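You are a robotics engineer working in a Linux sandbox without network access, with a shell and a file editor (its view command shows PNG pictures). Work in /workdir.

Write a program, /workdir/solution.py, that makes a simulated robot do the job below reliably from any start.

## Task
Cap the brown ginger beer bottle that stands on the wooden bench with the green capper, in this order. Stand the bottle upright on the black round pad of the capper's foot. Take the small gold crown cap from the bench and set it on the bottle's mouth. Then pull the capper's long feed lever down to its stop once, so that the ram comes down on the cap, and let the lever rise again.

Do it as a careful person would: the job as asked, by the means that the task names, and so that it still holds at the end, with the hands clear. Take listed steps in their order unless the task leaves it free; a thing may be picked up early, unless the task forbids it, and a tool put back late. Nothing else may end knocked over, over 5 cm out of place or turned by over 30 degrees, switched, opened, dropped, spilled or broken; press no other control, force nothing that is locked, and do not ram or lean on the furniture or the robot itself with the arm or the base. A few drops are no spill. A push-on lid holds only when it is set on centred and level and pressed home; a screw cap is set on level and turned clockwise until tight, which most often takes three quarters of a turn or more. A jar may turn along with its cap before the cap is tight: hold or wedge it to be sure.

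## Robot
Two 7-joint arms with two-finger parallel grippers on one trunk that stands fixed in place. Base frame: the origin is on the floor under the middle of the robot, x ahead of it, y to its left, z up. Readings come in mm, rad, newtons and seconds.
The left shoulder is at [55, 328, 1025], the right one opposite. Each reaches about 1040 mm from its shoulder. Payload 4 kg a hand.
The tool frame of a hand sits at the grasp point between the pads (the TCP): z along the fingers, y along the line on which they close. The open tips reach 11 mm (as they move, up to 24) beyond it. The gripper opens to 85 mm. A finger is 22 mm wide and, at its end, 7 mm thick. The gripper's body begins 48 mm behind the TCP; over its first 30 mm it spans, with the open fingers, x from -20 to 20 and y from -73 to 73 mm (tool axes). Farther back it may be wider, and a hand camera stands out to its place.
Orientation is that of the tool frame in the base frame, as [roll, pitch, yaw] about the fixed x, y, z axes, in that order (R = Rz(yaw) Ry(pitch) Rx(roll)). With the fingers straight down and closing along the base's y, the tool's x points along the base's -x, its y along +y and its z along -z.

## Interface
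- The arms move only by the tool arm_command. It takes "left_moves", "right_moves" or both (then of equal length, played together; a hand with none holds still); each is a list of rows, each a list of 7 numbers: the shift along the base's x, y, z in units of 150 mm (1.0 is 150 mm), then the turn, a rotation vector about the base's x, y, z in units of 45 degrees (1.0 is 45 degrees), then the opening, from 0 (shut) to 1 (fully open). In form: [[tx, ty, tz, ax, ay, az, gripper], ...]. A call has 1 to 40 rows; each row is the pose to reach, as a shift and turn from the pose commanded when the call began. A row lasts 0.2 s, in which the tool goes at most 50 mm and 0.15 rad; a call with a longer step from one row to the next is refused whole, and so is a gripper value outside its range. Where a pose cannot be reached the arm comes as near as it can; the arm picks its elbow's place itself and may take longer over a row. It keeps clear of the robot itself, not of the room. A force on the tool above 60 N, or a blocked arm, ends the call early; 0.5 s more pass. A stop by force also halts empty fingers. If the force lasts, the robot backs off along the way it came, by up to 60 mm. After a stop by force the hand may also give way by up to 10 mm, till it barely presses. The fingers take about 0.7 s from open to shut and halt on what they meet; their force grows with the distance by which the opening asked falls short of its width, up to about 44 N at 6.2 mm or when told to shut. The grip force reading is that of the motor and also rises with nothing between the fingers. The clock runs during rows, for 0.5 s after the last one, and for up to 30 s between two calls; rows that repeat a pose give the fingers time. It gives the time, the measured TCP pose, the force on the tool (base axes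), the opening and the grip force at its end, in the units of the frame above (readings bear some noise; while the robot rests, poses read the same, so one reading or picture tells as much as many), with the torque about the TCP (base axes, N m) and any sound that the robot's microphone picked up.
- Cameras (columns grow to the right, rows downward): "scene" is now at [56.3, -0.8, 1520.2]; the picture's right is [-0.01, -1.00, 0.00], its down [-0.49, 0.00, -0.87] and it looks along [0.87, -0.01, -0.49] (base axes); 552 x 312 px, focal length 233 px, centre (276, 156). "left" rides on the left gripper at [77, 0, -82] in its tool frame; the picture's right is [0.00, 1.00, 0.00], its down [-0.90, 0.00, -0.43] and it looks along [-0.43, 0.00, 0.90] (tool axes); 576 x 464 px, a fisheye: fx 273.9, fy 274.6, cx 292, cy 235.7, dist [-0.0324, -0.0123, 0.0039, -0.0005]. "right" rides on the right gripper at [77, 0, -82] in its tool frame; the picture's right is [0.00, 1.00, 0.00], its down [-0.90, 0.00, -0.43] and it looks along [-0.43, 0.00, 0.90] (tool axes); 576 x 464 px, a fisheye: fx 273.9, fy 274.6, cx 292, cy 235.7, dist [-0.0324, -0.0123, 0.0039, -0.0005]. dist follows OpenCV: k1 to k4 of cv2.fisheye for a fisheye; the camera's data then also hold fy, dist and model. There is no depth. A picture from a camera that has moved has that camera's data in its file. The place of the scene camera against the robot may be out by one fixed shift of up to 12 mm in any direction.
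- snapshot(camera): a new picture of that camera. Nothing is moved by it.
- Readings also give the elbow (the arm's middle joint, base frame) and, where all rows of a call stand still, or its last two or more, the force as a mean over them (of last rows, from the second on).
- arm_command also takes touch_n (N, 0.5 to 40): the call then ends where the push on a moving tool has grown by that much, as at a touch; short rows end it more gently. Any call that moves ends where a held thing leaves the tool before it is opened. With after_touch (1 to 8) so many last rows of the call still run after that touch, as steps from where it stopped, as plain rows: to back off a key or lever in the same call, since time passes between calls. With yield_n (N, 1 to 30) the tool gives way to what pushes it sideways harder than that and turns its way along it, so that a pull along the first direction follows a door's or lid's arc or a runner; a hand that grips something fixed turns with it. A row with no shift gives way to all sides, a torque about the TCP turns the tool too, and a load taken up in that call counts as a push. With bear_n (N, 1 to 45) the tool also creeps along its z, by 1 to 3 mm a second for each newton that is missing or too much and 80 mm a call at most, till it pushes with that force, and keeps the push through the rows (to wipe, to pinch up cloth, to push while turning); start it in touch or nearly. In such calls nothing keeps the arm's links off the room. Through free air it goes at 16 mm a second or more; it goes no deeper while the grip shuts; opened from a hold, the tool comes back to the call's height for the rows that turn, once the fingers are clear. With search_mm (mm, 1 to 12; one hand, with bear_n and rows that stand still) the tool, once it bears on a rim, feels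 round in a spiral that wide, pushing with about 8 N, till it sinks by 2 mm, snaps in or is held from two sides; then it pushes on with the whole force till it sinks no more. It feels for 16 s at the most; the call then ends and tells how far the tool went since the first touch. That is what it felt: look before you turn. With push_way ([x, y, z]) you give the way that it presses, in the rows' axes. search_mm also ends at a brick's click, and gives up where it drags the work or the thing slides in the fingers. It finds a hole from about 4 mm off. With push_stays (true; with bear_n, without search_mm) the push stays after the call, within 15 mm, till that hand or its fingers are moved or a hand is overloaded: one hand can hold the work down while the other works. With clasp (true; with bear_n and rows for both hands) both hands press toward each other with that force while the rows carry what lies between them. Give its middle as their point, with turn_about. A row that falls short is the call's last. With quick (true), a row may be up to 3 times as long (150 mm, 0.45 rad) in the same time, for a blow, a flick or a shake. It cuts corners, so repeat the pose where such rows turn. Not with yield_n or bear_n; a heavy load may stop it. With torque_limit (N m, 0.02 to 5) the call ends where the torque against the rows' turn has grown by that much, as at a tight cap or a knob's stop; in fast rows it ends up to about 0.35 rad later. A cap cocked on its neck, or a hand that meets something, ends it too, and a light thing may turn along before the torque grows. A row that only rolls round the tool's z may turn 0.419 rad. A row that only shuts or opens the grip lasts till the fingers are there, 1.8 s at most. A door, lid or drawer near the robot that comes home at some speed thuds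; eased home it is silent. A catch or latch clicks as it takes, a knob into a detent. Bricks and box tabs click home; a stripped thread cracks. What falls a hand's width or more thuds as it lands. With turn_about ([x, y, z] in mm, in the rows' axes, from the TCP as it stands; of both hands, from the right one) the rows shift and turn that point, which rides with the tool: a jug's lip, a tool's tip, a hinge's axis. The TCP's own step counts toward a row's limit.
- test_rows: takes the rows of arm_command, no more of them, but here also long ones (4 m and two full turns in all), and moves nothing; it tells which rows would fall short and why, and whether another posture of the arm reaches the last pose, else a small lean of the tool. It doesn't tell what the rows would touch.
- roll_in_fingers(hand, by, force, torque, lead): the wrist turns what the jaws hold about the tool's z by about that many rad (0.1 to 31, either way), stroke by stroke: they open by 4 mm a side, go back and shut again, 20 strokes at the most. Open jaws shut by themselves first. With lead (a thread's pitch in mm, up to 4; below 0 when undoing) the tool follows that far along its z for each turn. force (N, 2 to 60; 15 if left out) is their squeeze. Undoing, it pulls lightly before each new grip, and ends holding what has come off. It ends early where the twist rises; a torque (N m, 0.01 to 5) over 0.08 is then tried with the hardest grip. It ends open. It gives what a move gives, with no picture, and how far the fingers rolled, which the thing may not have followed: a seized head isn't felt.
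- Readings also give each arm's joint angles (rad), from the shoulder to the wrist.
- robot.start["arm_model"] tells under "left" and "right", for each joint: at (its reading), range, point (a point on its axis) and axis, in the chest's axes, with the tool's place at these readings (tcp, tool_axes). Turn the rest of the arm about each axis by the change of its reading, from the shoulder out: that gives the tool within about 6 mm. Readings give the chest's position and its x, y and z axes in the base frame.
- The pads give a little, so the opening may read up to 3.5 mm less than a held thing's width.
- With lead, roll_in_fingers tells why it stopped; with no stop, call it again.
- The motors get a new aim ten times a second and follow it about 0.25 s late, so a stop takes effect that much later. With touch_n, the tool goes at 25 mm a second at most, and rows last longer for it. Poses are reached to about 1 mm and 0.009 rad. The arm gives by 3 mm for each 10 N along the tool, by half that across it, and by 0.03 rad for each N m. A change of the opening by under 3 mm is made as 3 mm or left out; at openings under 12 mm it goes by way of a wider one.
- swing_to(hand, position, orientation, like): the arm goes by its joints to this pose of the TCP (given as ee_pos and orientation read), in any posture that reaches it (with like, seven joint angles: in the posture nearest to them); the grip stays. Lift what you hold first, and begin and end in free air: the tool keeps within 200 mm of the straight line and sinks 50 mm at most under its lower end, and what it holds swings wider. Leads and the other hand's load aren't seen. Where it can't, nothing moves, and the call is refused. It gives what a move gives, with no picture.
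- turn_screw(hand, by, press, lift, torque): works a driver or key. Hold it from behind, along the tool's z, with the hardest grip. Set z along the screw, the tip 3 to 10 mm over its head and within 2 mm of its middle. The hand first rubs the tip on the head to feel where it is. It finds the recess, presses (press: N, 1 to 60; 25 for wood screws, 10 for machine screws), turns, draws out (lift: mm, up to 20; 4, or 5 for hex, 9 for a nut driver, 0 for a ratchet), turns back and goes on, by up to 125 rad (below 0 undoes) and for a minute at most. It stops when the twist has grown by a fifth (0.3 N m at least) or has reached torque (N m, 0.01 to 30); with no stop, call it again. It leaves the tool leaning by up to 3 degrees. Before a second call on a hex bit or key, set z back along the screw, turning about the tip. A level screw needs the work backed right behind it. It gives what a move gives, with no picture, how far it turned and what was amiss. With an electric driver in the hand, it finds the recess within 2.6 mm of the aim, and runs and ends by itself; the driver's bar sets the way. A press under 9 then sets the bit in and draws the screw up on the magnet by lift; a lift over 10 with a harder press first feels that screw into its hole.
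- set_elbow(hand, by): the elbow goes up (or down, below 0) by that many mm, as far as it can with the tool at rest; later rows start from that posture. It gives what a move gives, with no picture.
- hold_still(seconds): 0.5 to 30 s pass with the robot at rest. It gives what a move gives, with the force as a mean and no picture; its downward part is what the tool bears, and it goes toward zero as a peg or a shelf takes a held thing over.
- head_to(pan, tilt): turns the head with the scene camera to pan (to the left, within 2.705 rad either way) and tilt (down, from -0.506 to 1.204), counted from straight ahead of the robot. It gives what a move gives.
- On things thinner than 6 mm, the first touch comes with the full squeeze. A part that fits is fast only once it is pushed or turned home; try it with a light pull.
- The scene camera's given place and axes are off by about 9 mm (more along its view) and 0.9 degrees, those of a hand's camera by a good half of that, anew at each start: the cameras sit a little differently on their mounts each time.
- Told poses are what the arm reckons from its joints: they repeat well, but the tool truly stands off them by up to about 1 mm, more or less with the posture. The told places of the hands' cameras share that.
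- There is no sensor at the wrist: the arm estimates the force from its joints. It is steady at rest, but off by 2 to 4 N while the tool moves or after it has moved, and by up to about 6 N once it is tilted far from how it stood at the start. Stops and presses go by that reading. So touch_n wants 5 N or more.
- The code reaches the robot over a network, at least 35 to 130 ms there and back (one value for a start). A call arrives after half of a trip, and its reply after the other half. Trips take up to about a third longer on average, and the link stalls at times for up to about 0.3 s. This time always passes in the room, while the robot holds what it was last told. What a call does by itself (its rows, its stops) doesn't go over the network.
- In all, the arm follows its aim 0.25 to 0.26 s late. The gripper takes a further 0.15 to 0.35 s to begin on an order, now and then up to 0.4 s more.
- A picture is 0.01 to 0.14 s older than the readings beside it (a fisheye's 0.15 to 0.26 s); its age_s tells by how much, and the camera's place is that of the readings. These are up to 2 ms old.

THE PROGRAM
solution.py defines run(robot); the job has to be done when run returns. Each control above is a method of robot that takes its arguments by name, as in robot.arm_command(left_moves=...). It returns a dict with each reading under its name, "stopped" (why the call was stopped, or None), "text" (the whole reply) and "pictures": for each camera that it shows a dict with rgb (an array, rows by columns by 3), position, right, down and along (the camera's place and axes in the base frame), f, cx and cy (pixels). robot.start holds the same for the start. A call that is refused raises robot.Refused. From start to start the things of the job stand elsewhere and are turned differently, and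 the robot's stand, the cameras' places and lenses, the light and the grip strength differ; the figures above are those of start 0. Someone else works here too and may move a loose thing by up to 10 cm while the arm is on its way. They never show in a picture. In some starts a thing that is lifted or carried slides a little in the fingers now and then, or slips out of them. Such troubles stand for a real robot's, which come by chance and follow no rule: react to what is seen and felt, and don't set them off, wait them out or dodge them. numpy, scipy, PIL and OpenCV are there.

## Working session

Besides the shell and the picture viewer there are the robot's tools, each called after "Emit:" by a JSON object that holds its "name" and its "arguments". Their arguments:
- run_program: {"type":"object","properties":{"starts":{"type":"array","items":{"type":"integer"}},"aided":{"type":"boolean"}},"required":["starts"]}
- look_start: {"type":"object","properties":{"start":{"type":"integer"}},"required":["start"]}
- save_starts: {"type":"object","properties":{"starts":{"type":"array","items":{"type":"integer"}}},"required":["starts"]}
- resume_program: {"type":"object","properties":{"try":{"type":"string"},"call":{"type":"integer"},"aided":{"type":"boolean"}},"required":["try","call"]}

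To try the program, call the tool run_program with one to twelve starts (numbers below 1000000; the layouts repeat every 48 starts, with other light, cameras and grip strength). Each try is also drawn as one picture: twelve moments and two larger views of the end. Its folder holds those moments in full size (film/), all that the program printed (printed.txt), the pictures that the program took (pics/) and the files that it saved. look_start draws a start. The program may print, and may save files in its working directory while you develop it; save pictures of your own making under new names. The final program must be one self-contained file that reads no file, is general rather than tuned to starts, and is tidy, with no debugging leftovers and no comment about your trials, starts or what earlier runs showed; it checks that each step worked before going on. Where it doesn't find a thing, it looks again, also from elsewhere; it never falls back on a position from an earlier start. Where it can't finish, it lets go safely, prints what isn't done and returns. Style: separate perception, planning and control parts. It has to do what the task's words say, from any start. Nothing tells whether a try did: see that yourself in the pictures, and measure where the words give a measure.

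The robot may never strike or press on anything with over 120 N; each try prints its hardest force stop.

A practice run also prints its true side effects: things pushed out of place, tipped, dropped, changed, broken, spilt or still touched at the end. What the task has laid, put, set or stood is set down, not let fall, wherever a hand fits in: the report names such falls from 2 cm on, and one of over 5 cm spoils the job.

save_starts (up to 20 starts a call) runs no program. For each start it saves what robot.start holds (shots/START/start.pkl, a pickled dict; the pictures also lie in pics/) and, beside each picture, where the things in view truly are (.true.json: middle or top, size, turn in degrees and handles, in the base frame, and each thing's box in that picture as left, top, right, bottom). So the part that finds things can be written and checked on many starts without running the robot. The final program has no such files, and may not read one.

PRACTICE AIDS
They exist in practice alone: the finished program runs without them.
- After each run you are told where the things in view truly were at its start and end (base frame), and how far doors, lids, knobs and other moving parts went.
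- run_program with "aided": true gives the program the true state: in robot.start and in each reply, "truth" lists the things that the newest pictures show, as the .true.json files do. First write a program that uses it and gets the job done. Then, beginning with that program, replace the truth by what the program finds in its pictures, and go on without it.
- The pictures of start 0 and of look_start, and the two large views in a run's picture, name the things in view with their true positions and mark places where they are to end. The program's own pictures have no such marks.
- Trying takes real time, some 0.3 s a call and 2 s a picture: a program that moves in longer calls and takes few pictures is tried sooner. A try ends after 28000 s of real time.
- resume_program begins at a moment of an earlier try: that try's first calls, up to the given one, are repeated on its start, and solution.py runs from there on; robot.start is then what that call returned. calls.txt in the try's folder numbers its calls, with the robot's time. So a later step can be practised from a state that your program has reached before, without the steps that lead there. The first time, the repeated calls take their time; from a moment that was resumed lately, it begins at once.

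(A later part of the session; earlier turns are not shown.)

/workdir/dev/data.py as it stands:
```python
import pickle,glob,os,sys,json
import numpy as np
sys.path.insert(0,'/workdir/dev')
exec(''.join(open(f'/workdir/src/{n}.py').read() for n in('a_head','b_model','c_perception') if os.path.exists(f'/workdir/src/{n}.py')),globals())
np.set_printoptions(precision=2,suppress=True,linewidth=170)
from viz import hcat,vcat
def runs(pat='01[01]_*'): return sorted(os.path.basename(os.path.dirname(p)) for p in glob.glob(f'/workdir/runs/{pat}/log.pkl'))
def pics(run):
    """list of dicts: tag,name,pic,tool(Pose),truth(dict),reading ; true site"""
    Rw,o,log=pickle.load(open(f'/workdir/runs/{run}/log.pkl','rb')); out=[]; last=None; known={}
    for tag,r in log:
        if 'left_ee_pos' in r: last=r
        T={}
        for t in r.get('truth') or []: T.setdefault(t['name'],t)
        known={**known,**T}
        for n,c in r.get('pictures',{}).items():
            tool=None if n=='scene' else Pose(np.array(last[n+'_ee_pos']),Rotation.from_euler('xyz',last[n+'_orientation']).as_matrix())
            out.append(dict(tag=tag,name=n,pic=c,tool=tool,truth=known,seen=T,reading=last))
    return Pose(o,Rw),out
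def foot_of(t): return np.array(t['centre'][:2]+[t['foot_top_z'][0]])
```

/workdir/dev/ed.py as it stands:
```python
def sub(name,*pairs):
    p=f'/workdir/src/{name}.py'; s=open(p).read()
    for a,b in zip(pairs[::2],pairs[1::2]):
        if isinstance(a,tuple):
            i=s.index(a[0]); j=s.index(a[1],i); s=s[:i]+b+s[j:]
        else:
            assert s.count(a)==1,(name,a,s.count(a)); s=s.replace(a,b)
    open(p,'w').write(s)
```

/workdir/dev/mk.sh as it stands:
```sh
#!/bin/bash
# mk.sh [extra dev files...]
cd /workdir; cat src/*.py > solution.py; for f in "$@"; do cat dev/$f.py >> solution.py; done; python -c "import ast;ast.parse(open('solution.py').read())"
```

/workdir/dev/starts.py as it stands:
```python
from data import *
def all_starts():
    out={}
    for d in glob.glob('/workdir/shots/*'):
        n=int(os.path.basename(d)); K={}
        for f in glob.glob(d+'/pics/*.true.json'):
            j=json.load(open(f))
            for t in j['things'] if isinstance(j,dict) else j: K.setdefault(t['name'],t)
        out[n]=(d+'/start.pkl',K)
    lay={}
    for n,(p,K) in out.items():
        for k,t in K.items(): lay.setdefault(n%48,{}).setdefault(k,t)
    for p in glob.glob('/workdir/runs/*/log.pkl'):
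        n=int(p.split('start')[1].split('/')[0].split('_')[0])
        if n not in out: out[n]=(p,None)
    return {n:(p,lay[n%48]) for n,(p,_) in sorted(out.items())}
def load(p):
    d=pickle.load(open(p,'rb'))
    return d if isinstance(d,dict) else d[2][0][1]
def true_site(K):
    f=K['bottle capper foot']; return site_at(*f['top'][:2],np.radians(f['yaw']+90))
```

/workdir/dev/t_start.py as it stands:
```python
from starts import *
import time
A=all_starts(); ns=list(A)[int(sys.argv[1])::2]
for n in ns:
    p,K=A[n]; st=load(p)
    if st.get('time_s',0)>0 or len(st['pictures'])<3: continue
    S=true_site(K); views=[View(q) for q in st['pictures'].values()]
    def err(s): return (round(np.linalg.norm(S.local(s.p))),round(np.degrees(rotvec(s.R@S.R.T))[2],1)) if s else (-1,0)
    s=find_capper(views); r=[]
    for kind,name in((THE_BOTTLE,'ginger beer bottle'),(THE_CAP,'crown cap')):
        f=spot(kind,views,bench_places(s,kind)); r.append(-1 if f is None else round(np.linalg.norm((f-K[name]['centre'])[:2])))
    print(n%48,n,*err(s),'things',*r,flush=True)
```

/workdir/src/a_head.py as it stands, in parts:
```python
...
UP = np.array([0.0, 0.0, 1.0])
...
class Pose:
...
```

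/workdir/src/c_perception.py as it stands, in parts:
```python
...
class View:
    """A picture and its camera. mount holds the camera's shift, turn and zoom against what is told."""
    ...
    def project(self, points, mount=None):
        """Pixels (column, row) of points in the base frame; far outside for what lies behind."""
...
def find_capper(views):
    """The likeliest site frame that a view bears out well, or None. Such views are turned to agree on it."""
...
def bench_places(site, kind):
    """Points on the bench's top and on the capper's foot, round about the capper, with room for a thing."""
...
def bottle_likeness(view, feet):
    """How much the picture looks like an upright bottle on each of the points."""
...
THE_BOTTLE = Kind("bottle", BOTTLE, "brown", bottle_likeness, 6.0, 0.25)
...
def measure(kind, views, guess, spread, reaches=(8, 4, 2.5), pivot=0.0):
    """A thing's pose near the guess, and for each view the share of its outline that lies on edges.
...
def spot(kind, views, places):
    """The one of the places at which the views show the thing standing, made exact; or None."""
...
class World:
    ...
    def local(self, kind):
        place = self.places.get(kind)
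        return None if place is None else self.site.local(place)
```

```bash
cd /workdir; dev/mk.sh; cd dev; sed -i "s/r.append(-1 if f is None else/r.append(-1 if f is None or name not in K else/" t_start.py; (python t_start.py 0 > /tmp/a0 & python t_start.py 1 > /tmp/a1; wait); cat /tmp/a0 /tmp/a1 | wc -l; cat /tmp/a0 /tmp/a1 | awk '$3>25 || $3<0 || $6>35 || $6<0 || $7>45 || $7<0' | tr '\n' ';'
cat > t_40.py <<'EOF'
from starts import *
import cv2
A=all_starts(); p,K=A[int(sys.argv[1])]; st=load(p); S=true_site(K); views=[View(q) for q in st['pictures'].values()]
s=find_capper(views); pl=bench_places(s,THE_BOTTLE); f=spot(THE_BOTTLE,views,pl); t=foot_of(K['ginger beer bottle'])
print('\n',S.local(f),S.local(t)); ims=[]
for n,v in zip(st['pictures'],views):
    sc=bottle_likeness(v,pl); near=np.linalg.norm(pl-t,axis=1)<30; nf=np.linalg.norm(pl-f,axis=1)<30
    print(n,'true',sc[near].max(),'false',sc[nf].max(),measure(THE_BOTTLE,[v],Pose(f,np.eye(3)),[12,12,0,0,0],(12,6,2.5))[1],measure(THE_BOTTLE,[v],Pose(t,np.eye(3)),[12,12,0,0,0],(12,6,2.5))[1])
    im=np.ascontiguousarray(v.rgb[...,::-1].astype(np.uint8))
    for q,c in((f,(0,0,255)),(t,(0,255,0))): cv2.line(im,*[tuple(np.clip(v.project(q+z*UP),-2000,2000).astype(int).tolist()) for z in(0,212)],c,1)
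    ims.append(cv2.copyMakeBorder(im,0,464-im.shape[0],0,0,0))
cv2.imwrite('/tmp/s.png',np.hstack(ims))
EOF
python t_40.py 40
```

```text
203
40 40 7 -0.5 things 609 6;1 481 3 -0.3 things 6 -1;11 827 7 -0.1 things 54 10;43 43 5 -0.3 things 4 -1;47 47 14 -0.3 things 9 -1;1 193 2 0.2 things 3 623;11 251 3 -0.6 things -1 11;1 289 7 0.2 things 8 -1;11 875 5 -1.2 things -1 23;
 [-188.43 -286.08  905.  ] [-206.48  322.44  905.  ]
scene true 0.9724855 false 0.011744994 [np.float64(0.0)] [np.float64(1.0)]
right true 0.0 false 0.6484524 [np.float64(0.5704871315831723)] [np.float64(0.0)]
left true 0.72858566 false 0.0 [np.float64(0.2316550579117005)] [np.float64(0.09700804858207702)]
```

View /tmp/s.png

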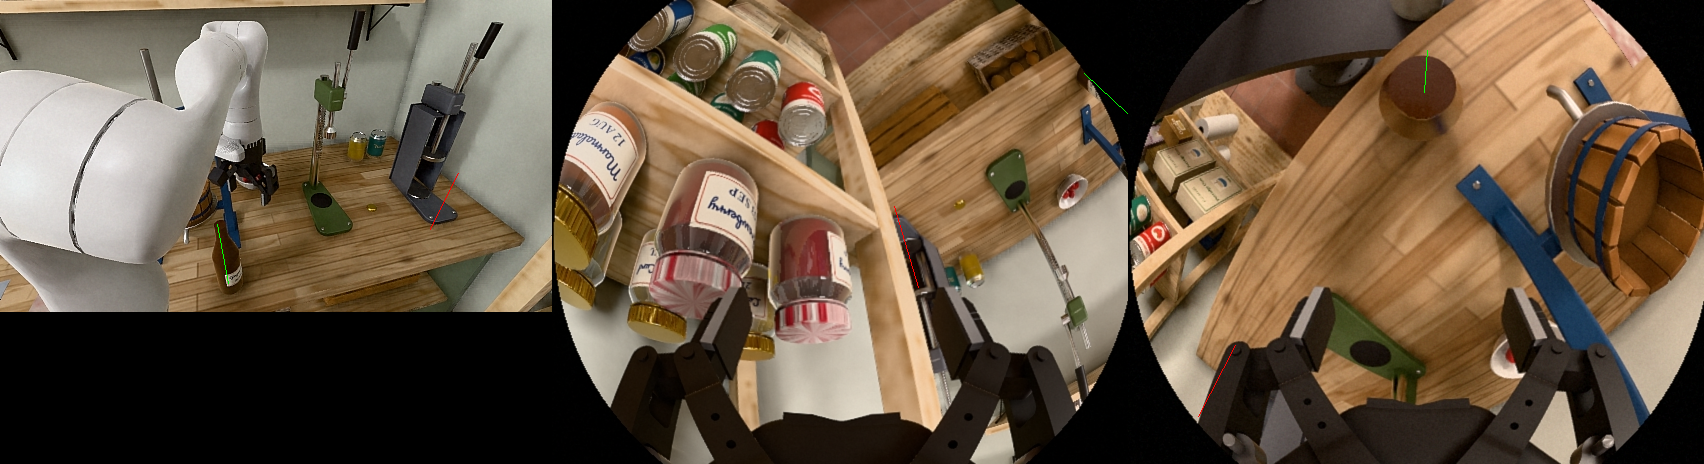

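```bash
cd /workdir/dev; python - <<'EOF'
from ed import sub
sub('c_perception',
('def spot(kind, views, places):','def shows_flutes'),
'''def spot(kind, views, places):
    """The one of the places at which the views show the thing standing, made exact; or None.

    Where the views don't agree on its outline, one of them may bear it out alone.
    """
    scores = np.array([kind.likeness(view, places) for view in views])
    votes = np.maximum(scores, 0).sum(0) + scores.max(0)
    for _ in range(4):
        best = np.argmax(votes)
        seen = [views[k] for k in np.argsort(-scores[:, best]) if scores[k, best] > 0.3]
        gaps = np.linalg.norm(places - places[best], axis=1)
        guess = np.average(places[gaps < 25], 0, np.exp(12 * (votes[gaps < 25] - votes[best])))
        guess[2] = places[best, 2]
        for group in [seen] * (len(seen) > 1) + [[view] for view in seen]:
            pose, shares = measure(kind, group, Pose(guess, np.eye(3)), [12, 12, 0, 0, 0], (12, 6, 2.5))
            if max(shares) > 0.45:
                return pose.p
        votes[gaps < 40] = -1
    return None


''')
EOF
(python t_start.py 0 > /tmp/a0 & python t_start.py 1 > /tmp/a1; wait); cat /tmp/a0 /tmp/a1 | wc -l; cat /tmp/a0 /tmp/a1 | awk '$3>25 || $3<0 || $6>35 || $6<0 || $7>45 || $7<0' | tr '\n' ';'; python t_40.py 827
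```

```text
203
11 347 2 -0.5 things 49 24;1 481 3 -0.3 things 6 -1;11 827 7 -0.1 things 54 10;43 43 5 -0.3 things 4 -1;47 47 14 -0.3 things 9 -1;1 193 2 0.2 things 3 623;1 289 7 0.2 things 8 -1;
 [-53.2  245.17 905.  ] [  0.71 242.54 905.  ]
scene true 0.7823355 false 0.57312274 [np.float64(0.5049751613157015)] [np.float64(0.7779271368271964)]
right true 0.7113523 false 0.79800916 [np.float64(0.18439716312056736)] [np.float64(0.5096436244855608)]
left true 0.0 false 0.0 [np.float64(0.0)] [np.float64(0.0)]
```

```bash
cd /workdir; dev/mk.sh; cp solution.py dev/cand_041.py; awk 'length>120' solution.py | wc -l; python -m pyflakes solution.py 2>&1 | head; grep -n "open(\|pickle\|truth" solution.py | grep -v "def open_hand\|open_hand(" ; diff dev/cand_034.py solution.py | grep -c '^[<>]'; ls runs | grep -c "start30[0-9][0-9]$"
```

```text
0
python3.13: No module named pyflakes
53
0
```

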